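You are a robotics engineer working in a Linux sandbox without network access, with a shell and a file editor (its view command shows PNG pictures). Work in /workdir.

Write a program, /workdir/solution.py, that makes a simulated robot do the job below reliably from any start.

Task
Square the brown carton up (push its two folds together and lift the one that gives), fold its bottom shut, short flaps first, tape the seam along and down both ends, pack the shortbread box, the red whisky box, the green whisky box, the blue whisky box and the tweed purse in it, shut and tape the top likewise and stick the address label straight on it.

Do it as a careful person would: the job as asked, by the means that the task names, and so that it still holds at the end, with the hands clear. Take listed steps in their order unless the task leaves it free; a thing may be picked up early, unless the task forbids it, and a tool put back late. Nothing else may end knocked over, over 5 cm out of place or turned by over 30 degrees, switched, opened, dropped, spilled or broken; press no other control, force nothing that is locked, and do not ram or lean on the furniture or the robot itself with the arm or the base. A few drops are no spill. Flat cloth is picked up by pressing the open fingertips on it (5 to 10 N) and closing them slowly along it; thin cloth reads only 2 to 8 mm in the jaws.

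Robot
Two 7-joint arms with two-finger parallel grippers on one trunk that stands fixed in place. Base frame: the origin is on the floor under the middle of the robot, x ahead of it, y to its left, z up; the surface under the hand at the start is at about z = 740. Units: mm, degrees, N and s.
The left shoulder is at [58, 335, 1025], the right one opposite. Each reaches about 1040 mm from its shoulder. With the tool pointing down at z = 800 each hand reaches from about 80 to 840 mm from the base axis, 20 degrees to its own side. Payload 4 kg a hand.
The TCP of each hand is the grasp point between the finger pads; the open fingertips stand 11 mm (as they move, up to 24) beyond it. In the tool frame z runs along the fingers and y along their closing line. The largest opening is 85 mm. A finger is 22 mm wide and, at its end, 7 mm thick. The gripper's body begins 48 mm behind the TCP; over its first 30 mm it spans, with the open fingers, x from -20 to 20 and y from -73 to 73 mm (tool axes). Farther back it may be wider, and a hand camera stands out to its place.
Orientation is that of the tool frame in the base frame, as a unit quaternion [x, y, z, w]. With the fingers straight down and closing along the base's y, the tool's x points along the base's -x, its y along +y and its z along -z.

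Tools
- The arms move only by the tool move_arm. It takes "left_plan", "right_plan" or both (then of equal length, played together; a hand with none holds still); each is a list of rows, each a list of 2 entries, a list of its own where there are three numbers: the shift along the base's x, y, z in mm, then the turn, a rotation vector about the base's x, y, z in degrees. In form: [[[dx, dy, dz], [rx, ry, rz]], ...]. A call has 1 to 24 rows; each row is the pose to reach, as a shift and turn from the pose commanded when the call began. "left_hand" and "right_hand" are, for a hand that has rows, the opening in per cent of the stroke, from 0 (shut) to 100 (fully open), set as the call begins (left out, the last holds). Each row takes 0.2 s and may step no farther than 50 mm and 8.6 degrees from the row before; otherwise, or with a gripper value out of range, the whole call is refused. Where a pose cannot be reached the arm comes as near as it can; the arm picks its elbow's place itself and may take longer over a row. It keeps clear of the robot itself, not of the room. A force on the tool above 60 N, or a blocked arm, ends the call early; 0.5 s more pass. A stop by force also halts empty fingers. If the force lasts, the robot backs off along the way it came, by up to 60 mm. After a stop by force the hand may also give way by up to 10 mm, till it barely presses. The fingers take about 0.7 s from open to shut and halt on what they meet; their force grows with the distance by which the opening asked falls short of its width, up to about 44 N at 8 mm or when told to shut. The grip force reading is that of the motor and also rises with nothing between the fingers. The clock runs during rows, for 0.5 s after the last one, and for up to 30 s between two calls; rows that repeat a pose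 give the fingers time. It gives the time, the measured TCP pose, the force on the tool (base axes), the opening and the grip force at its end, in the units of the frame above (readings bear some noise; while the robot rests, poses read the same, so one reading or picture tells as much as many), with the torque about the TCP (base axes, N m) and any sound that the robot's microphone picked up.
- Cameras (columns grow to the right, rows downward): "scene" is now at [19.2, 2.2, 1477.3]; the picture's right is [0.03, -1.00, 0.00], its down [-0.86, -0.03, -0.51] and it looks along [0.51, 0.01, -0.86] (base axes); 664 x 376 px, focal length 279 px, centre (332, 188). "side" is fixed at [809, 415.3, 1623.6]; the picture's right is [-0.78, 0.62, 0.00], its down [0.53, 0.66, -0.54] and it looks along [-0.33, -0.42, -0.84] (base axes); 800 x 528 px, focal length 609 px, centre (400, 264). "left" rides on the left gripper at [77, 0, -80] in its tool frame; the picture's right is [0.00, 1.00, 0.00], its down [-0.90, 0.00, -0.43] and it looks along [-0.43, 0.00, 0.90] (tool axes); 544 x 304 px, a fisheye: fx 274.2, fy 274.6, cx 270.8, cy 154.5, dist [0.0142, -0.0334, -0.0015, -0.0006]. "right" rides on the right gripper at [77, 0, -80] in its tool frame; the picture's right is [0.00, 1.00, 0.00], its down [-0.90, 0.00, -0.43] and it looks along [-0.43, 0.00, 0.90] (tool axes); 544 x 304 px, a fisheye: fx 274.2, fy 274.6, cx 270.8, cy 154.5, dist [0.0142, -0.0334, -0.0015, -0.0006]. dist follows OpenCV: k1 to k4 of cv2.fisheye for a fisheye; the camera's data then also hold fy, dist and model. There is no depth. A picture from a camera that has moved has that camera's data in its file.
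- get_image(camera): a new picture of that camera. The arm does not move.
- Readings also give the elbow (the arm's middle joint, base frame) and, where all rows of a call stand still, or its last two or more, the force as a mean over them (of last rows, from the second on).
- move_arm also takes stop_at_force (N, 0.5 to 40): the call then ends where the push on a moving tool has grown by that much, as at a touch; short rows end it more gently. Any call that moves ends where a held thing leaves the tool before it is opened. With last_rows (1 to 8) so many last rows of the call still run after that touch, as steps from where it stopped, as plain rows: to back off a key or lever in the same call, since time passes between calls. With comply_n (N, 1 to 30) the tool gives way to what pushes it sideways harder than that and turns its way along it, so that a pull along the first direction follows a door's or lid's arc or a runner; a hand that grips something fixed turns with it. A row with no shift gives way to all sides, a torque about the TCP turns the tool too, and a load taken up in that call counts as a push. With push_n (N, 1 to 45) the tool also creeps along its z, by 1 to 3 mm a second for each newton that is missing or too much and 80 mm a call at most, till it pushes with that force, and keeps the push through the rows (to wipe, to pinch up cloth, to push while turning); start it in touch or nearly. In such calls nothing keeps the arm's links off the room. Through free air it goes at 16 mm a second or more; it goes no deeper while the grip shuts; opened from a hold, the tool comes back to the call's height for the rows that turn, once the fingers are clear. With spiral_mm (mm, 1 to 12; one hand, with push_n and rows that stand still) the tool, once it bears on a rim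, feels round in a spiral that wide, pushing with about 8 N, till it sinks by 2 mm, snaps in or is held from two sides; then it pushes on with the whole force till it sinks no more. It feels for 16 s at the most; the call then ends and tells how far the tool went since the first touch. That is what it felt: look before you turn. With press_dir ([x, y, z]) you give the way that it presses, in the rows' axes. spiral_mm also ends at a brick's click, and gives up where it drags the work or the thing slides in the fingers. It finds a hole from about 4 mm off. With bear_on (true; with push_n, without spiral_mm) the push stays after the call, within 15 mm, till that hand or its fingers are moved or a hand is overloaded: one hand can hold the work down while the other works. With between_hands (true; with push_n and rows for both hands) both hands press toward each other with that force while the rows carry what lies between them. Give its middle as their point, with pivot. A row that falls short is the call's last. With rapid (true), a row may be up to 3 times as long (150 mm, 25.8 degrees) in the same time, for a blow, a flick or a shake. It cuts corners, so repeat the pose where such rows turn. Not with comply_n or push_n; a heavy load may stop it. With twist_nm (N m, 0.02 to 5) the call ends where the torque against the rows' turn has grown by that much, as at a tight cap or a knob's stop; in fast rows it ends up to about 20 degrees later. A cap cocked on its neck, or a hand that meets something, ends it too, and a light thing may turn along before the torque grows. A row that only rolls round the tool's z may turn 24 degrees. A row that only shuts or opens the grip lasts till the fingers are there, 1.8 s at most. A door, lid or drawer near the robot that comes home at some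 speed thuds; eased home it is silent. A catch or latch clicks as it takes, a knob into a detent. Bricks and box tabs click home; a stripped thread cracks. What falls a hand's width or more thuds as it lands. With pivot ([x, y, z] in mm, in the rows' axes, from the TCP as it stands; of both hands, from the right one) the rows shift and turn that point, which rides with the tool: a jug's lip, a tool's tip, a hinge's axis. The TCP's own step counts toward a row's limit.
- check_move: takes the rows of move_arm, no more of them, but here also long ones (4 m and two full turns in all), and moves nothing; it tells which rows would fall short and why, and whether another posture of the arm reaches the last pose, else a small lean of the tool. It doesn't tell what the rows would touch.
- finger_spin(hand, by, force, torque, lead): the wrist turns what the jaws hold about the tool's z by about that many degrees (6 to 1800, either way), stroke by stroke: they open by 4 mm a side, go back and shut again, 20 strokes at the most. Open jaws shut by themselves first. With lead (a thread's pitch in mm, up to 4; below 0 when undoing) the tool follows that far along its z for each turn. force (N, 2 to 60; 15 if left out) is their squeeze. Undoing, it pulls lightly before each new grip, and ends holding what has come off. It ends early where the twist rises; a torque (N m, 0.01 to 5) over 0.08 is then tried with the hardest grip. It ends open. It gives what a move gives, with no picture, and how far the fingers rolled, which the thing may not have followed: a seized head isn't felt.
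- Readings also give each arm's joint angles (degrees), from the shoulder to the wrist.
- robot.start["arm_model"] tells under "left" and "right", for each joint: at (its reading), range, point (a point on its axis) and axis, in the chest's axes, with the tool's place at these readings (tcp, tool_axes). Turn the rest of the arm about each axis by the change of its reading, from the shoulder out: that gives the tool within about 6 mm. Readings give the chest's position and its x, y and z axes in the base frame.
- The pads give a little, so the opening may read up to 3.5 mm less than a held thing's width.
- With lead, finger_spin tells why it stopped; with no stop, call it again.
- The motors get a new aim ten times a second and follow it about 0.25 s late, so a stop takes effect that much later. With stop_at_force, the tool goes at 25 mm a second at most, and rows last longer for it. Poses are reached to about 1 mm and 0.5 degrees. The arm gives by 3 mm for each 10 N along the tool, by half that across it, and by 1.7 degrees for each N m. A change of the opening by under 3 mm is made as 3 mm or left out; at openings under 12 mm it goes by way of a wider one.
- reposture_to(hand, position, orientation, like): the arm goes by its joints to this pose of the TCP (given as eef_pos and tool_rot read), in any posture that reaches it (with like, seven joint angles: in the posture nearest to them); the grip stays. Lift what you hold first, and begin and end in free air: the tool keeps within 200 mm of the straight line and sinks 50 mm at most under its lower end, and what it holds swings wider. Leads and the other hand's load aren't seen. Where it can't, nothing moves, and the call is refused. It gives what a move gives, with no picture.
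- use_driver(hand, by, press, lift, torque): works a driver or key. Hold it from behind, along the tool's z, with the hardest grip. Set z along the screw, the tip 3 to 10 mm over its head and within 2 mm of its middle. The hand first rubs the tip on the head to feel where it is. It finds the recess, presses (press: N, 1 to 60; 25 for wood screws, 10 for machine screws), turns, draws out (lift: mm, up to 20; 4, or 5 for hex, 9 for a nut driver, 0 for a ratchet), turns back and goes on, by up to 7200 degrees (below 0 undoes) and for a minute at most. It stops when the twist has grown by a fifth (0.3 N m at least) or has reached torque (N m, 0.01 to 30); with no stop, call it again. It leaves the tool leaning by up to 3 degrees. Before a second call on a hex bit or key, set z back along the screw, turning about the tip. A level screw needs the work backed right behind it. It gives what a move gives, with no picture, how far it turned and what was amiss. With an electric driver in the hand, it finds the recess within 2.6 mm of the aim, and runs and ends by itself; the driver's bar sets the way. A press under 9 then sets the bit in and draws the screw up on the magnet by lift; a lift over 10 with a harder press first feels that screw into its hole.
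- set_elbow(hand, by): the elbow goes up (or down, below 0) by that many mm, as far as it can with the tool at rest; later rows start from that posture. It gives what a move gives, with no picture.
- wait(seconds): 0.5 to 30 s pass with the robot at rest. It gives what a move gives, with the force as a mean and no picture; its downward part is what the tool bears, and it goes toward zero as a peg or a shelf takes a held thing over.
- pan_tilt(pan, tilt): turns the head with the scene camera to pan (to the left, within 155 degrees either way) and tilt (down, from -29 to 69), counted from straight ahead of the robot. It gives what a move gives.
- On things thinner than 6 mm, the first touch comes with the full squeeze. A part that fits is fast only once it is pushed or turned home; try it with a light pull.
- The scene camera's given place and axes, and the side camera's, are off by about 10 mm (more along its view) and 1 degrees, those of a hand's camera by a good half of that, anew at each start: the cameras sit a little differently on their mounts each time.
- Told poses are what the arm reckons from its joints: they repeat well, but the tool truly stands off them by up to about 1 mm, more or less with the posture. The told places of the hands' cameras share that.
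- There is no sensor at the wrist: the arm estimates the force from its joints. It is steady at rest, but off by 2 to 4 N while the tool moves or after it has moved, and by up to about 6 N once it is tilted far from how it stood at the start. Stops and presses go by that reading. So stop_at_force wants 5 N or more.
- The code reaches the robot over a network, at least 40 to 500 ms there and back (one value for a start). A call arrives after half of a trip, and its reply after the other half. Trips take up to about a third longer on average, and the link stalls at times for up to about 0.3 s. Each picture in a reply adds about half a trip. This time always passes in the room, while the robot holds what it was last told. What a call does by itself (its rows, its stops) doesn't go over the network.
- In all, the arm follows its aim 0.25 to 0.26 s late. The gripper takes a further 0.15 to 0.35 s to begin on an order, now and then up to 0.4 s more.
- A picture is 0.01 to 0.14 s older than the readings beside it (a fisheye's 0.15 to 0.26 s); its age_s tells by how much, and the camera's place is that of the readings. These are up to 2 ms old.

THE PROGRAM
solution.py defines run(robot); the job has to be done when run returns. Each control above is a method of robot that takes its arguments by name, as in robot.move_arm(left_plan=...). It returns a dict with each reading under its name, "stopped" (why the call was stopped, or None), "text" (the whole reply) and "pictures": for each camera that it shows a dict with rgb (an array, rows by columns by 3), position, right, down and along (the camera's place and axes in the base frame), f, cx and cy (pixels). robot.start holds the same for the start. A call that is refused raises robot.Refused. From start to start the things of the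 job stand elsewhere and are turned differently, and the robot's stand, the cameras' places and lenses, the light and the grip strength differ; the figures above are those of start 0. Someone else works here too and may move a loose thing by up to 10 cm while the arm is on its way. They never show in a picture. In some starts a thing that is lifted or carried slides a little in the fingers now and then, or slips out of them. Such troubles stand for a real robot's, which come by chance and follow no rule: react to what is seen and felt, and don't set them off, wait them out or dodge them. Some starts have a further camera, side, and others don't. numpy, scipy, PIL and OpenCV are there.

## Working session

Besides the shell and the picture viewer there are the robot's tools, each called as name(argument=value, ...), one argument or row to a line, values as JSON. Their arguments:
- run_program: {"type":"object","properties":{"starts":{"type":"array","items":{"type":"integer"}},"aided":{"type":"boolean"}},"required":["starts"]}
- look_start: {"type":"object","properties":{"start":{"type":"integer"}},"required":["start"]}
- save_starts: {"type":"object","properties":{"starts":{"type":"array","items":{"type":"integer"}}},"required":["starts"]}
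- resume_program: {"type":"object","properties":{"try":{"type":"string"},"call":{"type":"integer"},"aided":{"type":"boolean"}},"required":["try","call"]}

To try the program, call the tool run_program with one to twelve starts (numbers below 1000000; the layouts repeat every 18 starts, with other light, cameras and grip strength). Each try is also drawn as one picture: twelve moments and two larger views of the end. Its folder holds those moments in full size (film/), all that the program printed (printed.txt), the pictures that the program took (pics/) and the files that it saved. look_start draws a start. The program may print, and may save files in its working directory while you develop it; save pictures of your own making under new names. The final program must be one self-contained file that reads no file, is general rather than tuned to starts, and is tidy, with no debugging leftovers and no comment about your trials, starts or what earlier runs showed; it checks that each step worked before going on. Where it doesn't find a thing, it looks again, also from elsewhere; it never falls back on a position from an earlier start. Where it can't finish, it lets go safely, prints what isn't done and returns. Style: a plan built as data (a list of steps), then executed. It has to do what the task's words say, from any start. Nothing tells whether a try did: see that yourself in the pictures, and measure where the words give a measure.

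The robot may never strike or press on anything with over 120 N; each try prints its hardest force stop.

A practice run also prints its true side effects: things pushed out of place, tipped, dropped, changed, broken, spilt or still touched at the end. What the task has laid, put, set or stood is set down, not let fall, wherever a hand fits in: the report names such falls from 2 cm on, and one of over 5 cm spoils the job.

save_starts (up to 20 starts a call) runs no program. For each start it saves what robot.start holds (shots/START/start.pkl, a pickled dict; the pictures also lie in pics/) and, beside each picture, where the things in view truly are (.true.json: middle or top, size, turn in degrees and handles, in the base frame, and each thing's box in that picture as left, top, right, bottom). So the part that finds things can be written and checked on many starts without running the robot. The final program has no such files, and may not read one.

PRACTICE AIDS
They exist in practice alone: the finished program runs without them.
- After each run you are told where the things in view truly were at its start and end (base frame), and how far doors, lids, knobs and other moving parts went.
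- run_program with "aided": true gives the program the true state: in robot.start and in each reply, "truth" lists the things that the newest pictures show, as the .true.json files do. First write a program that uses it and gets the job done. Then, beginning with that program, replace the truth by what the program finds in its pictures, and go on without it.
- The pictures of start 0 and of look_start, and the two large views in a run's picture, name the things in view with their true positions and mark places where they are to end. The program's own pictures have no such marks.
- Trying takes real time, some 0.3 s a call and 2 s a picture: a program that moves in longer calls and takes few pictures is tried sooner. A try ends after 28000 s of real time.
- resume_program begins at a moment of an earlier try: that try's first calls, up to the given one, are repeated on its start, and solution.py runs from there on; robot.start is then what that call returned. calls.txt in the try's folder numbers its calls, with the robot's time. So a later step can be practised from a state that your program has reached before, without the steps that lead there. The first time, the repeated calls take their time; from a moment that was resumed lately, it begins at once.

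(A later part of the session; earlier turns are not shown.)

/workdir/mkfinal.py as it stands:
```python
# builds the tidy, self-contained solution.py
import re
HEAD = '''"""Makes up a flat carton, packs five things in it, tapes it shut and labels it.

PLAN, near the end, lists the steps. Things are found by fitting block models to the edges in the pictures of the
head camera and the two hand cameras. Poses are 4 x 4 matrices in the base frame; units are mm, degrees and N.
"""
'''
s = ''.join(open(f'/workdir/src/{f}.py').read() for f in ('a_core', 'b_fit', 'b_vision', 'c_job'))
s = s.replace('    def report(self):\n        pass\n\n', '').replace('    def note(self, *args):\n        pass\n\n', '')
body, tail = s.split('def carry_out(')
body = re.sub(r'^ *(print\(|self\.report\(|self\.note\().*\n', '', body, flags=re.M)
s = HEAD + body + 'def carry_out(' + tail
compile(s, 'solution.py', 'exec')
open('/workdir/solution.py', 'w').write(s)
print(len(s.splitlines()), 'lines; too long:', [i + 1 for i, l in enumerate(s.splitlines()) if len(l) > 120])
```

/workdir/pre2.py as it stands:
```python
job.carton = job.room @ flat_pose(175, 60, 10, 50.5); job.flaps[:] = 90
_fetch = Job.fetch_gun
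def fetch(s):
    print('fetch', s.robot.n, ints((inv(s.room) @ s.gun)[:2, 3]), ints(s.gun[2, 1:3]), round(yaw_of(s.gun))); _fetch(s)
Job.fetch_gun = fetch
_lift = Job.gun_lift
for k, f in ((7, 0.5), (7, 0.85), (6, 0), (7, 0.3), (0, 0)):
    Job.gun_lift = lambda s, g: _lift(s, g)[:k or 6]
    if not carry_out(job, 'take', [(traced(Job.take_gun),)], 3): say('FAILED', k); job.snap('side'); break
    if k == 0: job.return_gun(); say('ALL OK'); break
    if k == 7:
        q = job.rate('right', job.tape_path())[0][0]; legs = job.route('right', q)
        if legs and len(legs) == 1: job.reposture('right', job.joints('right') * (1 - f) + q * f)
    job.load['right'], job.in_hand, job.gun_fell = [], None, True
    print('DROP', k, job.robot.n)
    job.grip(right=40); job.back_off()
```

```bash
cd /workdir && python mkfinal.py >/dev/null; sed -n 1270,1530p solution.py; python mk.py
```

```text
    def work_spot(self):
        """A spot in easy reach of both hands, away from the loose things."""
        spots = at(self.room, list(product(range(140, 231, 10), range(-70, 101, 10), [20])))
        merit = np.minimum(distance_to(self.loose_blocks(), spots), 205) - 0.15 * np.abs(spots[:, 1])
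        return spots[np.argmax(merit - 0.3 * np.maximum(0, np.abs(spots[:, 0] - 470) - 20))]

    def roll_over(self, angle, leans, phases, rise=0):
        self.find_carton()
        across = self.carton[:3, np.argmax(np.abs(self.carton[1, :2]))]
        self.carry(self.work_spot(), angle, np.degrees(np.arctan(across[0] / across[1])), leans, phases, rise)

    def place_for_tape(self, leans, rise):
        """Swivels the carton to the place where the gun has the most room."""
        self.find_carton()
        height = self.top()[2, 3] - TABLE
        corners = rims(self.loose_blocks() + [b for gun in self.gun_lift(pose()) for b in gun_blocks(gun)])

        def room(place):
            top = self.room @ flat_pose(*place, height)
            crowding = max(0, 20 - distance_to([block(top, (-113, -78, -300), (113, 78, 0))], corners).min())
            elbow_room = (norm(at(top, (-85, 0, 0))[:2] - SHOULDER["left"][:2]) - 265) / 2
            askew = abs(top[1, 3]) / 30 + abs(place[2]) / 15
            return min(25, elbow_room, self.taping_room(top)) - crowding ** 2 / 15 - askew

        places = sorted(product((135, 175), (-30, 30, 90, 150), (-18, -3, 12)), key=room)[-3:]
        place = max(((max(135, d + i), y + j, yaw + k) for d, y, yaw in places
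                     for i, j, k in product((-20, 0, 20), (-25, 0, 25), (-8, 0, 8))), key=room)
        self.swivel_to(self.room @ flat_pose(*place), leans, rise)

    def place_for_label(self):
        self.find_carton()
        spot = at(self.room, (np.clip(500 - self.room[0, 3], 160, 250), 200, 0))
        self.swivel_to(flat_pose(*spot[:2], -45), (50, 65), 10)

    def swivel_to(self, goal, leans, rise):
        while True:
            angle = wrap(yaw_of(goal) - yaw_of(self.carton), 180)
            self.carry(goal[:3, 3], 0, angle / (abs(angle) // 62 + 1), leans, (-15, 0, 15), rise)
            if abs(angle) < 62:
                return
            self.find_carton()

    # ------------------------------------------------------------ flaps

    def flap_path(self, h, long, out, lean, sway, angles, lever=52):
        """Poses that take shut fingers to a flap (2), push it through angles (13) and leave it (6).

        A flap stands upright at 0 degrees and is shut at 90."""
        top, face = self.top(), np.sign(angles[-1])
        hinge = top[:3, 3] + out * (SHORT if long else LONG) / 2 - Z * (CARD if long else 6.5)
        side = np.cross(Z, out)
        side *= np.sign(side @ (SHOULDER[h] - hinge))
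        rot = axes(-out * sin(lean) - side * sin(sway) - Z * cos(lean), out)

        def on_flap(angle):
            along, normal = Z * cos(angle) - out * sin(angle), face * (out * cos(angle) + Z * sin(angle))
            bulk = 11 * abs(rot[:, 0] @ normal) + 7 * abs(rot[:, 1] @ normal)
            return tip_pose(hinge + along * max(lever, angle / 2.4) + normal * (CARD * (face > 0) + bulk), rot)

        ready = shifted(on_flap(0), face * out * (20 + FLAP * abs(sin(angles[0]))))
        back = [on_flap(t) for t in np.linspace(angles[-1], angles[-1] - face * 65, 5)]
        return [raised(ready, 97 - lever), ready, *[on_flap(t) for t in np.linspace(0, angles[-1], 13)],
                *back, raised(back[-1], top[2, 3] + 125 - back[-1][2, 3])]

    def bend(self, long, angles, hold):
        """Pushes a pair of flaps through these angles, one with each hand."""
        self.find_carton()
        top = self.top()

        def paths(sign, lean_left, lean_right, sway):
            return {h: self.flap_path(h, long, top[:3, int(long)] * sign * SIDE[h], lean, sway, angles)
                    for h, lean in zip(HANDS, (lean_left, lean_right))}

        sideways = top[1, int(long)]
        if abs(sideways) > 0.7:
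            rows = paths(*self.easiest(paths, [np.sign(sideways)], (20, 30), (20, 30), (0, 12)))
        else:
            rows = paths(*self.easiest(paths, (1, -1), (0, 12, 24), (0, 12, 24), (0, 12)))
        self.grip(left=0, right=0)
        self.travel_both(rows)
        self.find_carton(within=8)
        self.both(lambda h: rows[h][1:15], step=15)
        self.wait(hold)
        self.both(lambda h: rows[h][15:], step=20)

    def best_flap_path(self, h, long, out, angles, aside=(0, 0, 0)):
        def paths(slant):
            return {h: [shifted(p, aside) for p in self.flap_path(h, long, out, *slant, angles, 55)]}

        return paths(*self.easiest(paths, ((24, 0), (24, 12), (30, 0), (30, 12), (18, 22))))[h]

    def shut_top(self):
        """The goods keep the short flaps from being creased hard, so a hand holds them till a long one does."""
        self.find_carton()
        top = self.top()
        b = top[:3, 1]
        rot = axes(-Z * cos(8) - b * sin(8), b)

        def span(a, angle, back=0):
            pad = a * (LONG / 2 - 63 * sin(angle) + CARD * cos(angle)) + Z * (63 * cos(angle) - 4)
            return touching(top[:3, 3] + pad + a * (back - 42.5) + b * 25, rot, -Z, 85)

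        def shorts(a):
            return ([raised(span(a, 0, 20), 40), span(a, 0, 20), *[span(a, t) for t in np.linspace(0, 95, 13)]],
                    self.best_flap_path("right", False, -a, (0, 99), -20 * b))

        left, short = min(shorts(top[:3, 0]), shorts(-top[:3, 0]),
                          key=lambda pair: self.awkwardness({h: path[:15] for h, path in zip(HANDS, pair)}))
        first = self.best_flap_path("right", True, -b, (-30, 90))
        second = self.best_flap_path("left", True, b, (-30, 92))
        self.grip(left=85, right=0)
        self.travel_both({"left": left, "right": short})
        self.find_carton(within=8)
        self.move(left[1:], short[1:15], step=15)
        self.move(right=short[15:], step=20)
        self.travel("right", *first)
        self.move(right=first[1:11], step=15)
        self.move(left=raised(left[-1], 130), step=20)
        self.move(right=first[11:15], step=15)
        self.grip(left=0)
        self.move(right=self.aim["right"], hold=5, push_n=15, press_dir=[0, 0, -1], bear_on=True)
        self.travel("left", *second)
        self.move(left=second[1:15], step=15)
        self.move(left=self.aim["left"], hold=5, push_n=13, press_dir=[0, 0, -1])
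        self.wait(8)
        self.move(second[15:], first[15:], step=20)

    # ------------------------------------------------------------ taping

    def taping_room(self, top):
        """How much room the right arm and the gun have, at the least, while taping a carton at this place."""
        path = [over_seam(top, *p) @ GUN_GRIP for p in tape_way(top)]
        q = postures("right", path[0], 12)
        if not len(q):
            return -1e3
        track, miss = follow("right", q, subdivide([path], 70, 15)[0])
        centres, radii = arm_balls("right", track, [gun_balls(GUN_GRIP)[2:]])
        shoulder = block(pose(SHOULDER["left"]), (-60, -90, -290), (120, 150, 100))
        blocks = OWN_BODY + self.fixed_blocks() + self.label_blocks() + [shoulder]
        gap = (distance_to(blocks, centres) - radii).min((0, 2))
        return (np.minimum(gap, 4 * joint_margin(track).min(0) - 10) - 5 * np.maximum(0, miss - 3)).max()

    def keep_taping_room(self):
        self.find_carton()
        if self.taping_room(self.top()) < 0:
            if self.in_hand is not None:
                self.return_gun()
            self.place_for_tape((50, 65, 80), 15)

    def gun_stage(self):
        """The place from which the gun is lifted, clear of the label and the lamps."""
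        return self.room @ flat_pose(min(300, (inv(self.room) @ self.label)[0, 3] - 135), -335, 0, 0)

    def fetching_path(self, side, lean, tilt):
        """Poses that pinch the end of the gun's handle (2), lift it so that the gun hangs, and lay it on its back."""
        def hand(point, yaw, lean, tilt):
            return pose(point, turn(Z, yaw) @ turn(X, lean) @ turn(Y, tilt) @ axes(-Z, side * X)) @ pose(-10 * Z)

        stage, blocks = self.gun_stage(), self.label_blocks() + self.carton_blocks() + self.fixed_blocks()
        end = max(at(self.gun, [(-u, 34.5, 0) for u in (264, 240, 216)]),
                  key=lambda spot: min(38, distance_to(blocks, spot + 45 * Z)))
        end[2] = max(end[2] - 4, TABLE + 15 + 0.3 * np.hypot(lean, tilt))
        ahead, yaw = turn(Z, yaw_of(self.gun)) @ X, yaw_of(stage)
        angle = wrap(yaw_of(self.gun) + 180 * (self.gun[2, 2] < self.gun[2, 1]) - yaw)
        nearer = X * max(0, at(inv(self.room), end + 140 * ahead)[0] - 290)
        hanging, over = vec(*(end + 140 * ahead - nearer)[:2], TABLE + 345), at(stage, (-70, 34.5, 335))
        grasp = hand(end, yaw + angle, lean, tilt)
        return [raised(grasp, 110), grasp, shifted(grasp, 70 * ahead + 170 * Z - nearer / 3),
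                *[hand(hanging * f + over * (1 - f), yaw + angle * f, lean * f / 2, -outward)
                  for f, outward in ((1, -tilt / 2), (0.5, -4), (0, 25))],
                *[hand(at(stage, (-285 * cos(t), 34.5, 276 * sin(t) + 29 * cos(t))), yaw, 0, -outward)
                  for t, outward in ((80, 44), (68, 38), (55, 18), (40, 0), (20, -15))],
                hand(at(stage, (-264, 34.5, 60 - 33 * abs(self.gun[2, 2]))), yaw, 62 - 62 * abs(self.gun[2, 2]), 20)]

    def fetch_gun(self):
        """Brings the gun back from wherever and however it lies."""
        way = self.plainest(lambda *way: {"right": self.fetching_path(*way)}, (1, -1), (0, 12, -12, 24, -24),
                            [(0, 25, -25), (42, -42)], avoid=self.carton_blocks())
        width = 32 - 10 * abs(self.gun[2, 2])
        self.park("left")
        self.grip(right=width + 22)
        self.travel("right", *self.fetching_path(*way))
        self.find_gun(within=25)
        _, grasp, *path = self.fetching_path(*way)
        self.move(right=[raised(grasp, 60), grasp], step=20)
        self.grip(right=width - 3)  # lightly, so that it can swing
        self.gun, self.gun_fell = self.gun_stage() @ GUN_RESTS[0], True
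        self.move(right=path[:4] + [raised(path[4], 40)], step=14, degrees=6)
        self.move(right=raised(path[4], -75), step=5, stop_at_force=7, may_stop=True)  # till its head is on the table
        higher = (self.aim["right"] - path[4])[2, 3] * vec(0.95, 0.85, 0.65, 0.35, 0)
        self.move(right=list(map(raised, path[5:], higher)), step=14, degrees=6, may_stop=True)
        self.grip(right=width + 22)
        self.move(right=[raised(self.aim["right"] @ pose(-45 * Z), by) for by in (0, 70)], step=12)
        self.park("right")

    def take_gun(self):
        if self.load["right"]:
            return
        for _ in range(3):
            self.find_gun()
            shift, spin = difference(self.gun, self.gun_stage())
            if norm(shift) < 160 and norm(spin) < 45 or norm((self.gun - self.gun_home)[:3, 3]) < 10:
                break
            self.fetch_gun()
        else:
            raise Trouble("the gun does not lie ready")
        taping = self.rate("right", [over_seam(self.top(), *p) @ GUN_GRIP for p in tape_way(self.top())])[0]
        self.grip(right=42)
        self.travel("right", raised(self.gun @ GUN_GRIP, 90), *self.gun_lift(GUN_GRIP), then=taping[:1])
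        self.find_gun(within=25)
        grasp = self.gun @ GUN_GRIP
        self.move(right=[raised(grasp, 60), grasp], step=20)
        self.grip(right=0)
        if abs(self.width("right") - 22) > 4:
            self.grip(right=50)
            raise Trouble("the fingers have missed the gun's handle")
        self.in_hand = GUN_GRIP
        self.load["right"] = [gun_balls(self.in_hand)]
        self.move(right=self.gun_lift(GUN_GRIP), step=14, degrees=5)

    def gun_lift(self, grip):
        """The hand's way up. Held level the gun would droop, so its head stays on the table till it hangs."""
        free, way = self.gun_stage(), []
        stages = (0, 0, 0, 0), (0.4, 0, 14, 10), (0.8, 0, 30, 23), (1, 0, 48, 38), (1, -13, 60, 56)
        for part, yaw, roll, swing in stages:
            gun = between(self.gun, free, part) @ pose(rot=turn(Z, yaw) @ turn(X, roll) @ turn(Z, -swing))
            gun[2, 3] = TABLE + 2 + 29 * cos(roll) + 12 * sin(roll)
            way.append(gun @ grip)
        return way + [free @ pose((-20, 45, 110), turn(Z, -26) @ turn(X, 74) @ turn(Z, -72)) @ grip]

    def return_gun(self):
        self.gun = self.gun_spot.copy()
        way = self.gun_lift(self.in_hand)[::-1]
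        self.travel("right", *way)
        self.move(right=way[1:], step=14, degrees=5)
        self.move(right=raised(way[-1], -3), step=2)
        self.load["right"], self.in_hand = [], None
        self.grip(right=42)
        self.move(right=raised(self.aim["right"], 100), step=25)

    def put_gun_away(self):
        if not carry_out(self, "put the gun away", [(Job.take_gun,), (Job.return_gun,)], 3):
            raise Trouble("the gun is not in its place")

    def leave_label_free(self):
        """Chooses a spot for the gun, nearer than its own if need be, that lets a hand get at the label."""
        centres = np.array([[at(p, HAND_BALLS[:, :3]) for p in self.label_path(1, yaw)] for yaw in LABEL_YAWS])

        def room(gun):
            return min(10, (distance_to(gun_blocks(gun), centres) - HAND_BALLS[:, 3]).min((1, 2)).max())

        self.gun_spot = max((shifted(self.gun_home, -by * self.room[:3, 0]) for by in (0, 30, 70, 100, 130)), key=room)

    def put_gun_back(self):
        self.gun_spot = self.gun_home
        if self.in_hand is None:
            self.find_gun()
        if self.in_hand is not None or sum(norm(d) for d in difference(self.gun, self.gun_home)) > 42:
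            self.put_gun_away()

    def gun_pose(self, *place):
```

```bash
cd /workdir && sed -i 's/job.grip(right=40)/job.grip(right=62)/' pre2.py && python mk.py stop=square post=/workdir/pre2.py && cat dev.json && cat o.sh
```

```text
{"gun": 1, "goods": 1, "loud": 0, "flaps": "bt", "stop": "square", "post": "/workdir/pre2.py"}#!/bin/bash
# o.sh run[.start]: compact out.txt
r=${1%.*}; s='*'; [[ $1 == *.* ]] && s=${1#*.}
for d in runs/$(printf %03d $r)_start$s; do echo "### $d"; python - $d/out.txt <<'P'
import sys,re
t=open(sys.argv[1]).read()
t=re.sub(r'== (\w+) from call (\d+) t=\S+',r'|\1@\2',t)
t=re.sub(r'(wall [^\n]*\n)+',lambda m:'wall '+' '.join(l.split(' [')[0][5:].replace('.0 ',':',1).replace(' ','/') for l in m.group(0).strip().split('\n') if float(l.split()[2])>5.5 or abs(float(l.split()[1]))<114 or float(l.split()[3])>.6)+'\n',t)
t=re.sub(r'\s+',' ',t).replace('[ ','[').replace('. ',' ').replace('.]',']')
print(t)
P
done
```

run_program(
  starts=[24,63,74,66,57,43],
  aided=true,
)

```text
start 24: the program ran to its end; ended at 1443 s after 433 calls; force stops 0; side effects: parcel right bottom is still touched; picture: runs/075_start24/film.png
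truly, at the start (base frame, mm): brown carton middle [448.0, 8.0, 742.0], turned -90.0 degrees; shortbread box middle [636.0, 251.0, 758.0], turned 98.0 degrees; brown carton inside top [404.0, 8.0, 818.0], turned -90.0 degrees; whisky box middle [360.0, 249.0, 758.0], turned 66.0 degrees; whisky box middle [452.0, 199.0, 758.0], turned -78.0 degrees; whisky box middle [534.0, 253.0, 758.0], turned -87.0 degrees; tweed purse middle [789.0, 277.0, 752.0], turned 38.0 degrees; address label middle [749.0, -342.0, 815.0], turned -99.0 degrees; red connector middle [469.0, 361.0, 748.0], turned -180.0 degrees; white connector middle [419.0, 361.0, 748.0], turned -180.0 degrees; blue connector middle [519.0, 361.0, 748.0], turned -180.0 degrees; yellow connector middle [371.0, 361.0, 748.0], turned -180.0 degrees; brown carton back wall middle [447.0, -142.0, 751.0], turned to 178.0 degrees (shut 90.0, open 0.0); brown carton back top flap middle [536.0, -143.0, 751.0], turned to 0.0 degrees (shut 90.0, open 0.0); brown carton left wall middle [448.0, 43.0, 748.0], turned to 2.0 degrees (shut 90.0, open 0.0); brown carton back bottom flap middle [359.0, -142.0, 751.0], turned to 0.0 degrees (shut 90.0, open 0.0)
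truly, at the end (base frame, mm): brown carton middle [326.0, 47.0, 745.0], turned -112.0 degrees; shortbread box middle [636.0, 251.0, 758.0], turned 98.0 degrees; brown carton inside top [283.0, 61.0, 822.0], turned -112.0 degrees; whisky box middle [360.0, 249.0, 758.0], turned 66.0 degrees; whisky box middle [452.0, 199.0, 758.0], turned -78.0 degrees; whisky box middle [534.0, 253.0, 758.0], turned -87.0 degrees; tweed purse middle [789.0, 277.0, 752.0], turned 38.0 degrees; address label middle [749.0, -342.0, 815.0], turned -99.0 degrees; oak stave middle [534.0, -468.0, 815.0], turned 0.0 degrees; oak stave middle [598.0, -468.0, 815.0], turned 0.0 degrees; oak stave middle [534.0, -505.0, 815.0], turned 0.0 degrees; oak stave middle [598.0, -505.0, 815.0], turned 0.0 degrees; oak stave middle [535.0, -542.0, 815.0], turned 0.0 degrees; oak stave middle [599.0, -542.0, 815.0], turned 0.0 degrees; oak stave middle [535.0, -579.0, 815.0], turned 0.0 degrees; oak stave middle [599.0, -579.0, 815.0], turned 0.0 degrees
truly, parts that move: brown carton back wall turns from 90 (shut) to 0 (open) degrees: 178 at the start, 178 to 178 on the way, 178 at the end; brown carton back top flap turns from 90 (shut) to 0 (open) degrees: 0 at the start, 0 to 0.9 on the way, 0.9 at the end; brown carton left wall turns from 90 (shut) to 0 (open) degrees: 2 at the start, 2 to 2 on the way, 2 at the end; brown carton back bottom flap turns from 90 (shut) to 0 (open) degrees: 0 at the start, -1.1 to 0 on the way, -0.6 at the end; brown carton front top flap turns from 90 (shut) to 0 (open) degrees: 0 at the start, 0 to 0.9 on the way, 0.5 at the end; brown carton left top flap turns from 90 (shut) to 0 (open) degrees: 0 at the start, -0.5 to 0 on the way, -0.2 at the end; brown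 carton front bottom flap turns from 90 (shut) to 0 (open) degrees: 0 at the start, 0 to 0.1 on the way, 0.1 at the end; brown carton left bottom flap turns from 90 (shut) to 0 (open) degrees: 0 at the start, 0 to 0.3 on the way, 0.3 at the end
FAILED 0

start 63: the program ran to its end; ended at 739 s after 255 calls; force stops 0; side effects: none; picture: runs/075_start63/film.png
truly, at the start (base frame, mm): brown carton middle [559.0, 115.0, 742.0], turned -94.0 degrees; shortbread box middle [816.0, 100.0, 758.0], turned -112.0 degrees; brown carton inside top [515.0, 118.0, 818.0], turned -94.0 degrees; whisky box middle [459.0, 332.0, 758.0], turned -94.0 degrees; whisky box middle [529.0, 328.0, 758.0], turned -92.0 degrees; whisky box middle [668.0, 284.0, 758.0], turned 28.0 degrees; tweed purse middle [803.0, 240.0, 752.0], turned 94.0 degrees; address label middle [786.0, -260.0, 815.0], turned -94.0 degrees; brown carton left bottom flap middle [477.0, 156.0, 748.0], turned to 0.0 degrees (shut 90.0, open 0.0); brown carton left wall middle [561.0, 150.0, 748.0], turned to 2.0 degrees (shut 90.0, open 0.0); brown carton front bottom flap middle [470.0, 121.0, 742.0], turned to 0.0 degrees (shut 90.0, open 0.0); yellow connector middle [455.0, 472.0, 748.0], turned 176.0 degrees; white connector middle [503.0, 469.0, 748.0], turned 176.0 degrees; red connector middle [553.0, 465.0, 748.0], turned 176.0 degrees; brown carton back bottom flap middle [461.0, -29.0, 751.0], turned to 0.0 degrees (shut 90.0, open 0.0); brown carton back wall middle [550.0, -34.0, 751.0], turned to 178.0 degrees (shut 90.0, open 0.0)
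truly, at the end (base frame, mm): brown carton middle [531.0, 165.0, 742.0], turned -86.0 degrees; shortbread box middle [817.0, 101.0, 758.0], turned -112.0 degrees; brown carton inside top [486.0, 162.0, 818.0], turned -86.0 degrees; whisky box middle [459.0, 332.0, 758.0], turned -94.0 degrees; whisky box middle [528.0, 331.0, 758.0], turned -92.0 degrees; whisky box middle [665.0, 303.0, 758.0], turned 7.0 degrees; tweed purse middle [803.0, 240.0, 752.0], turned 94.0 degrees; address label middle [786.0, -260.0, 815.0], turned -94.0 degrees; red tape gun middle [567.0, -224.0, 769.0], turned -4.0 degrees; oak stave middle [565.0, -366.0, 815.0], turned -4.0 degrees; oak stave middle [562.0, -403.0, 815.0], turned -4.0 degrees; oak stave middle [628.0, -370.0, 815.0], turned -4.0 degrees; oak stave middle [626.0, -407.0, 815.0], turned -4.0 degrees; small hoop middle [446.0, -394.0, 747.0], turned 86.0 degrees; oak stave middle [560.0, -439.0, 815.0], turned -4.0 degrees; oak stave middle [624.0, -444.0, 815.0], turned -4.0 degrees
truly, parts that move: brown carton left bottom flap turns from 90 (shut) to 0 (open) degrees: 0 at the start, 0 to 0.3 on the way, 0.3 at the end; brown carton left wall turns from 90 (shut) to 0 (open) degrees: 2 at the start, 2 to 2 on the way, 2 at the end; brown carton front bottom flap turns from 90 (shut) to 0 (open) degrees: 0 at the start, 0 to 0.2 on the way, 0.1 at the end; brown carton back bottom flap turns from 90 (shut) to 0 (open) degrees: 0 at the start, -0.1 to 0 on the way, -0.1 at the end; brown carton back wall turns from 90 (shut) to 0 (open) degrees: 178 at the start, 178 to 178 on the way, 178 at the end; brown carton back top flap turns from 90 (shut) to 0 (open) degrees: 0 at the start, 0 to 0.5 on the way, 0.4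 at the end; brown carton right bottom flap turns from 90 (shut) to 0 (open) degrees: -0 at the start, -0 to 0.3 on the way, 0.2 at the end; brown carton front top flap turns from 90 (shut) to 0 (open) degrees: 0 at the start, 0 to 0.5 on the way, 0.3 at the end
ALL OK

start 74: the program ran to its end; ended at 483 s after 178 calls; force stops 0; side effects: none; picture: runs/075_start74/film.png
truly, at the start (base frame, mm): brown carton middle [503.0, 200.0, 742.0], turned -87.0 degrees; shortbread box middle [741.0, 212.0, 758.0], turned 91.0 degrees; brown carton inside top [458.0, 198.0, 818.0], turned -87.0 degrees; whisky box middle [379.0, 404.0, 758.0], turned -88.0 degrees; whisky box middle [448.0, 408.0, 758.0], turned -86.0 degrees; whisky box middle [706.0, 312.0, 758.0], turned 17.0 degrees; tweed purse middle [761.0, 431.0, 752.0], turned -17.0 degrees; address label middle [770.0, -147.0, 815.0], turned -87.0 degrees; brown carton back bottom flap middle [421.0, 46.0, 751.0], turned to 0.0 degrees (shut 90.0, open 0.0); brown carton right bottom flap middle [427.0, 11.0, 744.0], turned to -0.0 degrees (shut 90.0, open 0.0); blue connector middle [507.0, 550.0, 748.0], turned -177.0 degrees; red connector middle [457.0, 547.0, 748.0], turned -177.0 degrees; white connector middle [407.0, 545.0, 748.0], turned -177.0 degrees; brown carton back wall middle [510.0, 51.0, 751.0], turned to 178.0 degrees (shut 90.0, open 0.0); brown carton right wall middle [512.0, 15.0, 744.0], turned to 2.0 degrees (shut 90.0, open 0.0); yellow connector middle [359.0, 543.0, 748.0], turned -177.0 degrees
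truly, at the end (base frame, mm): shortbread box middle [741.0, 212.0, 758.0], turned 91.0 degrees; brown carton inside top [437.0, 210.0, 822.0], turned -86.0 degrees; whisky box middle [379.0, 404.0, 758.0], turned -88.0 degrees; whisky box middle [448.0, 408.0, 758.0], turned -86.0 degrees; whisky box middle [706.0, 312.0, 758.0], turned 17.0 degrees; tweed purse middle [761.0, 431.0, 752.0], turned -17.0 degrees; address label middle [770.0, -147.0, 815.0], turned -87.0 degrees; red tape gun middle [611.0, 38.0, 795.0], turned -99.0 degrees; brown carton back top flap middle [580.0, 72.0, 749.0], turned to 0.4 degrees (shut 90.0, open 0.0); brown carton right top flap middle [578.0, 37.0, 742.0], turned to -0.0 degrees (shut 90.0, open 0.0); brown carton back wall middle [491.0, 66.0, 749.0], turned to 178.0 degrees (shut 90.0, open 0.0); brown carton front top flap middle [570.0, 221.0, 746.0], turned to 0.5 degrees (shut 90.0, open 0.0); brown carton left top flap middle [564.0, 256.0, 754.0], turned to -0.3 degrees (shut 90.0, open 0.0); brown carton right wall middle [493.0, 31.0, 742.0], turned to 2.0 degrees (shut 90.0, open 0.0); brown carton left wall middle [479.0, 250.0, 753.0], turned to 2.0 degrees (shut 90.0, open 0.0); brown carton back bottom flap middle [402.0, 60.0, 750.0], turned to -0.9 degrees (shut 90.0, open 0.0)
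truly, parts that move: brown carton back bottom flap turns from 90 (shut) to 0 (open) degrees: 0 at the start, -1.3 to 0.1 on the way, -0.9 at the end; brown carton right bottom flap turns from 90 (shut) to 0 (open) degrees: -0 at the start, -0 to 0.3 on the way, 0.1 at the end; brown carton back wall turns from 90 (shut) to 0 (open) degrees: 178 at the start, 178 to 178 on the way, 178 at the end; brown carton right wall turns from 90 (shut) to 0 (open) degrees: 2 at the start, 2 to 2 on the way, 2 at the end; brown carton front bottom flap turns from 90 (shut) to 0 (open) degrees: 0 at the start, 0 to 0 on the way, 0 at the end; brown carton back top flap turns from 90 (shut) to 0 (open) degrees: 0 at the start, 0 to 0.5 on the way, 0.4 at the end; brown carton right top flap turns from 90 (shut) to 0 (open) degrees: -0 at the start, -0.1 to 0.1 on the way, -0 at the end; brown carton left bottom flap turns from 90 (shut) to 0 (open) degrees: 0 at the start, 0 to 0.4 on the way, 0.4 at the end
FAILED 7

start 66: the program ran to its end; ended at 238 s after 92 calls; force stops 3, the hardest at 114 N; side effects: none; picture: runs/075_start66/film.png
truly, at the start (base frame, mm): brown carton middle [452.0, -11.0, 742.0], turned -83.0 degrees; shortbread box middle [515.0, 255.0, 758.0], turned -69.0 degrees; brown carton inside top [408.0, -17.0, 818.0], turned -83.0 degrees; whisky box middle [348.0, 138.0, 758.0], turned 10.0 degrees; whisky box middle [335.0, 237.0, 758.0], turned -129.0 degrees; whisky box middle [660.0, 213.0, 758.0], turned 98.0 degrees; tweed purse middle [670.0, 10.0, 752.0], turned 10.0 degrees; address label middle [736.0, -338.0, 815.0], turned -116.0 degrees; brown carton back wall middle [471.0, -160.0, 751.0], turned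 to 178.0 degrees (shut 90.0, open 0.0); brown carton back bottom flap middle [382.0, -171.0, 751.0], turned to 0.0 degrees (shut 90.0, open 0.0); brown carton right wall middle [475.0, -195.0, 744.0], turned to 2.0 degrees (shut 90.0, open 0.0); brown carton right bottom flap middle [391.0, -205.0, 744.0], turned to -0.0 degrees (shut 90.0, open 0.0); brown carton back top flap middle [559.0, -149.0, 751.0], turned to 0.0 degrees (shut 90.0, open 0.0); brown carton right top flap middle [559.0, -185.0, 744.0], turned to -0.0 degrees (shut 90.0, open 0.0); blue connector middle [421.0, 344.0, 748.0], turned -175.0 degrees; brown carton front bottom flap middle [364.0, -22.0, 742.0], turned to 0.0 degrees (shut 90.0, open 0.0)
truly, at the end (base frame, mm): brown carton middle [452.0, -11.0, 742.0], turned -83.0 degrees; shortbread box middle [515.0, 255.0, 758.0], turned -69.0 degrees; brown carton inside top [408.0, -17.0, 818.0], turned -83.0 degrees; whisky box middle [348.0, 138.0, 758.0], turned 10.0 degrees; whisky box middle [335.0, 237.0, 758.0], turned -129.0 degrees; whisky box middle [660.0, 213.0, 758.0], turned 98.0 degrees; tweed purse middle [670.0, 10.0, 752.0], turned 10.0 degrees; address label middle [736.0, -338.0, 815.0], turned -116.0 degrees; red tape gun middle [376.0, -303.0, 792.0], turned -126.0 degrees; brown carton back wall middle [470.0, -160.0, 751.0], turned to 178.0 degrees (shut 90.0, open 0.0); brown carton right wall middle [474.0, -195.0, 744.0], turned to 2.0 degrees (shut 90.0, open 0.0); brown carton back bottom flap middle [382.0, -171.0, 751.0], turned to 0.3 degrees (shut 90.0, open 0.0); brown carton right bottom flap middle [390.0, -205.0, 744.0], turned to 0.0 degrees (shut 90.0, open 0.0); brown carton back top flap middle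 [558.0, -149.0, 751.0], turned to 0.4 degrees (shut 90.0, open 0.0); brown carton right top flap middle [558.0, -185.0, 744.0], turned to 0.0 degrees (shut 90.0, open 0.0); oak stave middle [503.0, -481.0, 815.0], turned 5.0 degrees
truly, parts that move: brown carton back wall turns from 90 (shut) to 0 (open) degrees: 178 at the start, 178 to 178 on the way, 178 at the end; brown carton back bottom flap turns from 90 (shut) to 0 (open) degrees: 0 at the start, 0 to 0.3 on the way, 0.3 at the end; brown carton right wall turns from 90 (shut) to 0 (open) degrees: 2 at the start, 2 to 2 on the way, 2 at the end; brown carton right bottom flap turns from 90 (shut) to 0 (open) degrees: -0 at the start, -0 to -0 on the way, 0 at the end; brown carton back top flap turns from 90 (shut) to 0 (open) degrees: 0 at the start, 0 to 0.4 on the way, 0.4 at the end; brown carton right top flap turns from 90 (shut) to 0 (open) degrees: -0 at the start, -0 to -0 on the way, 0 at the end; brown carton front bottom flap turns from 90 (shut) to 0 (open) degrees: 0 at the start, 0 to 0.3 on the way, 0.3 at the end; brown carton left bottom flap turns from 90 (shut) to 0 (open) degrees: 0 at the start, 0 to 0 on the way, 0 at the end
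FAILED 7

start 57: the program ran to its end; ended at 629 s after 204 calls; force stops 0; side effects: none; picture: runs/075_start57/film.png
truly, at the start (base frame, mm): brown carton middle [564.0, -60.0, 742.0], turned -97.0 degrees; shortbread box middle [694.0, 136.0, 758.0], turned -95.0 degrees; brown carton inside top [519.0, -54.0, 818.0], turned -97.0 degrees; whisky box middle [513.0, 110.0, 758.0], turned 0.0 degrees; whisky box middle [784.0, -35.0, 758.0], turned 32.0 degrees; whisky box middle [597.0, 207.0, 758.0], turned 163.0 degrees; tweed purse middle [798.0, 201.0, 752.0], turned -124.0 degrees; address label middle [769.0, -447.0, 815.0], turned -97.0 degrees; brown carton back wall middle [546.0, -208.0, 751.0], turned to 178.0 degrees (shut 90.0, open 0.0); brown carton back bottom flap middle [458.0, -198.0, 751.0], turned to 0.0 degrees (shut 90.0, open 0.0); red tape gun middle [552.0, -400.0, 769.0], turned -7.0 degrees; brown carton back top flap middle [634.0, -219.0, 751.0], turned to 0.0 degrees (shut 90.0, open 0.0); yellow connector middle [479.0, 302.0, 748.0], turned 173.0 degrees; white connector middle [527.0, 296.0, 748.0], turned 173.0 degrees; red connector middle [577.0, 290.0, 748.0], turned 173.0 degrees; blue connector middle [626.0, 284.0, 748.0], turned 173.0 degrees
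truly, at the end (base frame, mm): brown carton middle [543.0, -39.0, 742.0], turned -86.0 degrees; shortbread box middle [694.0, 136.0, 758.0], turned -95.0 degrees; brown carton inside top [498.0, -42.0, 819.0], turned -86.0 degrees; whisky box middle [513.0, 110.0, 758.0], turned 0.0 degrees; whisky box middle [784.0, -35.0, 758.0], turned 32.0 degrees; whisky box middle [597.0, 207.0, 758.0], turned 163.0 degrees; tweed purse middle [798.0, 201.0, 752.0], turned -124.0 degrees; address label middle [769.0, -447.0, 815.0], turned -97.0 degrees; red tape gun middle [551.0, -400.0, 769.0], turned -7.0 degrees; oak stave middle [543.0, -540.0, 815.0], turned -7.0 degrees; oak stave middle [538.0, -577.0, 815.0], turned -7.0 degrees; oak stave middle [606.0, -548.0, 815.0], turned -7.0 degrees; oak stave middle [602.0, -584.0, 815.0], turned -7.0 degrees; small hoop middle [422.0, -561.0, 747.0], turned 83.0 degrees; oak stave middle [534.0, -613.0, 815.0], turned -7.0 degrees; brown carton right bottom flap middle [471.0, -229.0, 745.0], turned to 0.2 degrees (shut 90.0, open 0.0)
truly, parts that move: brown carton back wall turns from 90 (shut) to 0 (open) degrees: 178 at the start, 178 to 178 on the way, 178 at the end; brown carton back bottom flap turns from 90 (shut) to 0 (open) degrees: 0 at the start, -0.1 to 0.2 on the way, 0.2 at the end; brown carton back top flap turns from 90 (shut) to 0 (open) degrees: 0 at the start, 0 to 0.6 on the way, 0.3 at the end; brown carton front bottom flap turns from 90 (shut) to 0 (open) degrees: 0 at the start, 0 to 0.2 on the way, -0 at the end; brown carton front top flap turns from 90 (shut) to 0 (open) degrees: 0 at the start, 0 to 0.8 on the way, 0.6 at the end; brown carton left wall turns from 90 (shut) to 0 (open) degrees: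 2 at the start, 2 to 2 on the way, 2 at the end; brown carton left bottom flap turns from 90 (shut) to 0 (open) degrees: 0 at the start, 0 to 0.3 on the way, 0.3 at the end; brown carton left top flap turns from 90 (shut) to 0 (open) degrees: 0 at the start, -0.6 to 0 on the way, -0.3 at the end
ALL OK

start 43: the program ran to its end; ended at 1215 s after 408 calls; force stops 0; side effects: tape gun on the floor; picture: runs/075_start43/film.png
truly, at the start (base frame, mm): brown carton middle [506.0, -77.0, 742.0], turned -122.0 degrees; shortbread box middle [630.0, 142.0, 758.0], turned -91.0 degrees; brown carton inside top [468.0, -54.0, 818.0], turned -122.0 degrees; whisky box middle [406.0, 213.0, 758.0], turned -94.0 degrees; whisky box middle [519.0, 160.0, 758.0], turned -128.0 degrees; whisky box middle [711.0, 135.0, 758.0], turned 67.0 degrees; tweed purse middle [738.0, -56.0, 752.0], turned -144.0 degrees; address label middle [778.0, -406.0, 815.0], turned -106.0 degrees; red connector middle [504.0, 308.0, 748.0], turned 175.0 degrees; brown carton back wall middle [427.0, -205.0, 751.0], turned to 178.0 degrees (shut 90.0, open 0.0); white connector middle [454.0, 313.0, 748.0], turned 175.0 degrees; blue connector middle [554.0, 303.0, 748.0], turned 175.0 degrees; brown carton back bottom flap middle [352.0, -158.0, 751.0], turned to 0.0 degrees (shut 90.0, open 0.0); brown carton right wall middle [409.0, -235.0, 744.0], turned to 2.0 degrees (shut 90.0, open 0.0); yellow connector middle [407.0, 317.0, 748.0], turned 175.0 degrees; brown carton back top flap middle [503.0, -252.0, 751.0], turned to 0.0 degrees (shut 90.0, open 0.0)
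truly, at the end (base frame, mm): shortbread box middle [630.0, 142.0, 758.0], turned -91.0 degrees; brown carton inside top [403.0, 25.0, 818.0], turned -140.0 degrees; whisky box middle [406.0, 213.0, 758.0], turned -94.0 degrees; whisky box middle [519.0, 160.0, 758.0], turned -128.0 degrees; whisky box middle [711.0, 135.0, 758.0], turned 67.0 degrees; tweed purse middle [745.0, -46.0, 752.0], turned -153.0 degrees; address label middle [778.0, -406.0, 815.0], turned -106.0 degrees; oak stave middle [543.0, -676.0, 815.0], turned -5.0 degrees; oak stave middle [546.0, -639.0, 815.0], turned -5.0 degrees; oak stave middle [549.0, -602.0, 815.0], turned -5.0 degrees; oak stave middle [553.0, -566.0, 815.0], turned -5.0 degrees; leaflet middle [804.0, -873.0, 873.0], turned -95.0 degrees; oak stave middle [556.0, -529.0, 815.0], turned -5.0 degrees; oak stave middle [482.0, -633.0, 815.0], turned -5.0 degrees; oak stave middle [486.0, -597.0, 815.0], turned -5.0 degrees; oak stave middle [489.0, -560.0, 815.0], turned -5.0 degrees
truly, parts that move: brown carton back wall turns from 90 (shut) to 0 (open) degrees: 178 at the start, 178 to 178 on the way, 178 at the end; brown carton back bottom flap turns from 90 (shut) to 0 (open) degrees: 0 at the start, 0 to 0.1 on the way, 0.1 at the end; brown carton right wall turns from 90 (shut) to 0 (open) degrees: 2 at the start, 2 to 2 on the way, 2 at the end; brown carton back top flap turns from 90 (shut) to 0 (open) degrees: 0 at the start, 0 to 0.5 on the way, 0.5 at the end; brown carton right bottom flap turns from 90 (shut) to 0 (open) degrees: -0 at the start, -0 to 0.3 on the way, 0.3 at the end; brown carton right top flap turns from 90 (shut) to 0 (open) degrees: -0 at the start, -0.1 to 0.2 on the way, -0.1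 at the end; brown carton front bottom flap turns from 90 (shut) to 0 (open) degrees: 0 at the start, 0 to 0.3 on the way, 0.3 at the end; brown carton left bottom flap turns from 90 (shut) to 0 (open) degrees: 0 at the start, 0 to 0.1 on the way, 0.1 at the end
FAILED 0
```

```bash
cd /workdir; ./o.sh 75 | cut -c1-2200
```

```text
### runs/075_start24
 |survey@0 |square@39 DROP 7 55 [61 tape gun 87% by -100,114,64 err 62,-7,-16] fetch 61 253,-188 -1,0 -121 [69 tape gun 90% by -3,4,-1 err 59,-3,-16] [83 tape gun 76% by 5,-23,0 err -2,-2,-1] DROP 7 95 [140 tape gun 49% by 8,227,53 err 0,0,0] [143 tape gun 76% by -6,199,73 err 0,0,0] fetch 143 305,-165 -1,0 -142 [151 tape gun 76% by -10,4,-2 err 27,-46,0] [165 tape gun 81% by 217,107,0 err 0,0,0] fetch 165 517,-228 0,-1 -89 [171 tape gun 84% by 3,-1,-4 err 105,-6,0] [185 tape gun 64% by -63,-13,-53 err 15,54,-18] fetch 185 240,-346 -1,0 -46 [190 tape gun 65% by 4,5,3 err 22,60,-15] !! 200 ['take_gun:1487'] take: the gun does not lie ready [205 tape gun 88% by 8,-19,1 err -2,0,0] DROP 6 216 [222 tape gun 78% by -85,102,60 err 54,-30,-16] fetch 222 224,-254 -1,0 -144 [228 tape gun 79% by -1,2,-1 err 53,-28,-16] DROP 7 255 [269 tape gun 88% by -225,210,60 err 0,0,0] fetch 269 109,-116 -1,0 -132 [275 tape gun 47% by -2,5,-3 err 49,-8,-18] !! 275 ['take_gun:1485', 'fetch:4'] take: the tape gun has moved [286 tape gun 59% by 1,-2,2 err 0,0,0] fetch 286 110,-118 -1,0 -131 [292 tape gun 44% by 1,0,1 err 53,-16,-13] [312 tape gun 89% by -192,166,85 err 0,0,0] fetch 312 108,-116 -1,0 -133 [319 tape gun 55% by 0,-2,2 err 49,-11,-15] !! 319 ['take_gun:1485', 'fetch:4'] take: the tape gun has moved fetch 330 109,-115 -1,0 -134 [336 tape gun 57% by -1,-1,2 err 48,-10,-16] [388 tape gun 85% by -227,188,60 err 0,0,0] [430 tape gun 67% by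 -218,184,67 err 0,0,0] !! 430 ['take_gun:1481', 'find_gun:863'] take: the tape gun is not to be seen 
### runs/075_start43
 |survey@0 |square@37 DROP 7 53 [99 tape gun 39% by -125,218,54 err 0,0,0] [119 tape gun 81% by -111,208,-53 err 0,0,0] fetch 119 236,-165 -1,0 175 [126 tape gun 73% by -3,9,-3 err 7,-49,-11] [140 tape gun 85% by -3,-23,1 err 0,2,1] DROP 7 152 [158 tape gun 88% by 98,230,-35 err 132,-196,-27] fetch 158 228,61 0,1 168 DROP 6 189 [195 tape gun 82% by 51,118,-84 err 58,22,-15] fetch 195 333,-213 -1,0 -94 [202 tape gun 83% by -2,-1,-1 err 57,21,-16] [215 tape gun 90% by -46,-17,2 err -1,1,0] DROP 7 228 [234 tape gun 81% by -58,253,34 err 0,-3,1] fetch 234 174,-112 0,1 -151 !! 242 ['take_gun:1485', 'fetch:4'] take: the right hand fell short [281 tape gun 36% by 129,-4,-11 err 101,242,20] [316 tape gun 43% by -70,-330,17 err -81,-67,-16] !! 316 ['take_gun:1481', 'find_gun:863'] take: stopped (right hand): the held thing left the tool; the commanded pose is now the measured one [354 tape gun 33% by -45,-233,57 err 66,-21,11] [357 tape gun 74% by -51,-230,38 err 60,-18,1] fetch 357 146,-326 -1,0 -102 [364 tape gun 77% by -7,3,-2 err 57,3,-11] [401 tape gun 63% by -86,-67,-68 err 0,0,0] fetch 401 270,-433 -1,0 134 [407 tape gun 28% by 0,-2,1 err 0,0,0] !! 407 ['take_gun:1485', 'fetch:4'] take: the tape gun has moved 
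### runs/075_start57
 |survey@0 |square@36 DROP 7 53 [59 tape gun 75% by -135,26,0 err 36,-100,0] fetch 59 219,-337 0,-1 -160 [65 tape gun 81% by -3,2,-2 err 33,-97,0] DROP 7 88 [94 tape gun 69% by -48,252,32 err 7,-12,5] fetch 94 229,-89 0,1 -154 DROP 6 123 [129 tape gun 87% by -17,88,87 err 70,0,-14] fetch 129 287,-253 -1,0 -109 [135 tape gun 80% by -7,1,-2 err 66,-1,-15] DROP 7 162 [168 tape gun 75% by 10,72,-81 err 58,23,-17] fetch 168 309,-266 -1,0 -91 [174 tape gun 64% by -7,4,1 err 51,28,-17] [187 tape gun 90% by -26,-9,5 err -1,0,0] 
### runs/075_start63
 |survey@0 |square@36 DROP 7 50 [56 tape gun 78% by -55,102,64 err 53,-22,-16] fetch 56 301,-250 -1,0 -140 [63 tape gun 80% by -4,0,-1 err 52,-25,-16] DROP 7 90 [96 tape gun 85% by -10,55,85 err 58,16,-16] fetch 96 290,-275 -1,0 -101 [103 tape gun 86% by -3,-1,-1 err 57,14,-16] DROP 6 128 [134 tape gun 85% by 223,101,0 err 94,51,0] fetch 134 518,-222 0,-1 -62 [142 tape gun 73% by 1,-2,-5 err 94,43,0] DROP 7 171 [185 tape gun 61% by -60,94,71 err 0,0,0] fetch 185 238,-246 -1,0 -128 [192 tape gun 42% by -7,3,-8 err 35,24,-35] !! 192 ['take_gun:1485', 'fetch:4'] take: the tape gun has moved fetch 204 237,-244 -1,0 -129 [211 tape gun 42% by -5,3,-7 err 35,25,-35] !! 212 ['take_gun:1485', 'fetch:4'] take: the right hand fell short [217 tape gun 89% by 21,-18,15 err 61,1,-15] fetch 217 259,-261 -1,0 -114 [222 tape gun 82% by -3,0,0 err 59,1,-16] 
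### runs/075_start66
 |survey@0 |square@37 DROP 7 53 [59 tape gun 83% by -287,0,67 err 58,-7,-18] fetch 59 45,-334 -1,0 -127 [66 tape gun 61% by 3,-3,3 err 61,-10,-16] !! 67 ['take_gun:1485', 'fetch:4'] take: stopped in row 6 (right hand): the force on the tool passed its limit at 72 N (the readings are from after the stop); the commanded pose is now the measured one [72 tape gun 82% by -5,3,-4 err 56,-5,-19] fetch 72 44,-335 -1,0 -127 [77 tape gun 59% by 3,-3,3 err 61,-9,-16] !! 78 ['take_gun:1485', 'fetch:4'] take: stopped in row 6 (right hand): the force on the tool passed its limit at 75 N (the readings are from after the stop); the commanded pose is now the measured one [83 tape gun 79% by -7,7,-6 err 56,-7,-19] fetch 83 41,-333 -1,0 -129 [88 tape gun 62% by 3,-3,3 err 60,-11,-16] !! 89 ['take_gun:1485', 'fetch:4'] take: stopped in row 6 (right hand): the force on the tool passed its limit at 114 N (the readings are from after the stop); the commanded pose is now the measured one 
### runs/075_start74
 |survey@0 |square@40 DROP 7 57 [63 tape gun 73% by -225,114,57 err 59,-41,-15] fetch 63 139,-205 -1,0 -149 [70 tape gun 60% by 4,-9,3 err 64,-49,-12] [86 tape gun 93% by 14,0,6 err 0,0,0] DROP 7 99 [105 tape gun 72% by -68,243,-73 err 25,-59,-15] fetch 105 259,-91 -1,0 173 [112 tape gun 61% by 5,2,-2 err 30,-56,-16] [128 tape gun 87% by -13,-18,4 err 0,0,0] DROP 6 139 [145 tape gun 72% by -29,134,85 err 68,17,-14] fetch 145 269,-220 -1,0 -98 [151 tape gun 66% by -4,-5,-1 err 69,11,-14] !! 152 ['take_gun:1485', 'fetch:4'] take: the right hand fell short [157 tape gun 81% by 3,3,1 err 59,16,-16] fetch 157 258,-219 -1,0 -100 [162 tape gun 72% by 2,-3,0 err 61,13,-16] !! 163 ['take_gun:1485', 'fetch:4'] take: the right hand fell short [168 tape gun 81% by -1,2,0 err 60,16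,-16] fetch 168 258,-220 -1,0 -100 [173 tape gun 70% by 4,-3,1 err 63,13,-15] !! 174 ['take_gun:1485', 'fetch:4'] take: the right hand fell short 
```

```bash
cd /workdir && cat lp.py | head -30; sed -n 60,72p runs/075_start66/calls.txt | cut -c1-260; ls runs/075_start66/pics | tail -12; sed -n 148,156p runs/075_start74/calls.txt | cut -c1-260
```

```text
# lp.py out cols scale [crop=x0,y0,x1,y1] RUN.START.CALL.cam ... : montage of pictures from the look pickles (nearest call)
import sys,glob,pickle,cv2,numpy as np
out,cols,scale=sys.argv[1],int(sys.argv[2]),float(sys.argv[3]); ims=[]; crop=None
for a in sys.argv[4:]:
    if a.startswith('crop='): crop=list(map(int,a[5:].split(','))) if a[5:] else None; continue
    r,s,c,cam=a.split('.'); cam={'s':'scene','l':'left','r':'right'}[cam[0]]
    p=min(glob.glob(f'/workdir/runs/{int(r):03d}_start{s}/look_*.pkl'),key=lambda p:abs(int(p[-8:-4])-int(c)))
    im=cv2.imdecode(pickle.load(open(p,'rb'))['pics'][cam]['rgb'],-1)[...,::-1]
    if crop: im=im[crop[1]:crop[3],crop[0]:crop[2]]
    im=cv2.resize(im,None,fx=scale,fy=scale,interpolation=cv2.INTER_CUBIC); cv2.putText(im,f'{s}.{int(p[-8:-4])}',(3,14),0,.5,(0,255,255),1); ims.append(im)
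h,w=max(i.shape[0] for i in ims),max(i.shape[1] for i in ims); M=np.zeros((h*-(-len(ims)//cols),w*cols,3),np.uint8)
for k,i in enumerate(ims): M[k//cols*h:k//cols*h+i.shape[0],k%cols*w:k%cols*w+i.shape[1]]=i
cv2.imwrite(out,M)
60 168.2 s move_arm
61 172.4 s reposture_to
62 176.8 s reposture_to
63 178.5 s reposture_to
64 178.8 s get_image
65 179.2 s get_image
66 179.5 s get_image
67 182.3 s move_arm
68 183.3 s move_arm
69 186.5 s move_arm
70 186.7 s get_image
71 187.1 s get_image
72 187.5 s get_image
099_left.json
099_left.png
100_right.json
100_right.png
104_scene.json
104_scene.png
105_left.json
105_left.png
106_right.json
106_right.png
110_side.json
110_side.png
148 437.9 s reposture_to
149 437.9 s get_image
150 438.1 s get_image
151 438.2 s get_image
152 440.8 s move_arm
153 441.6 s move_arm
154 445.0 s move_arm
155 445.1 s get_image
156 445.2 s get_image
```

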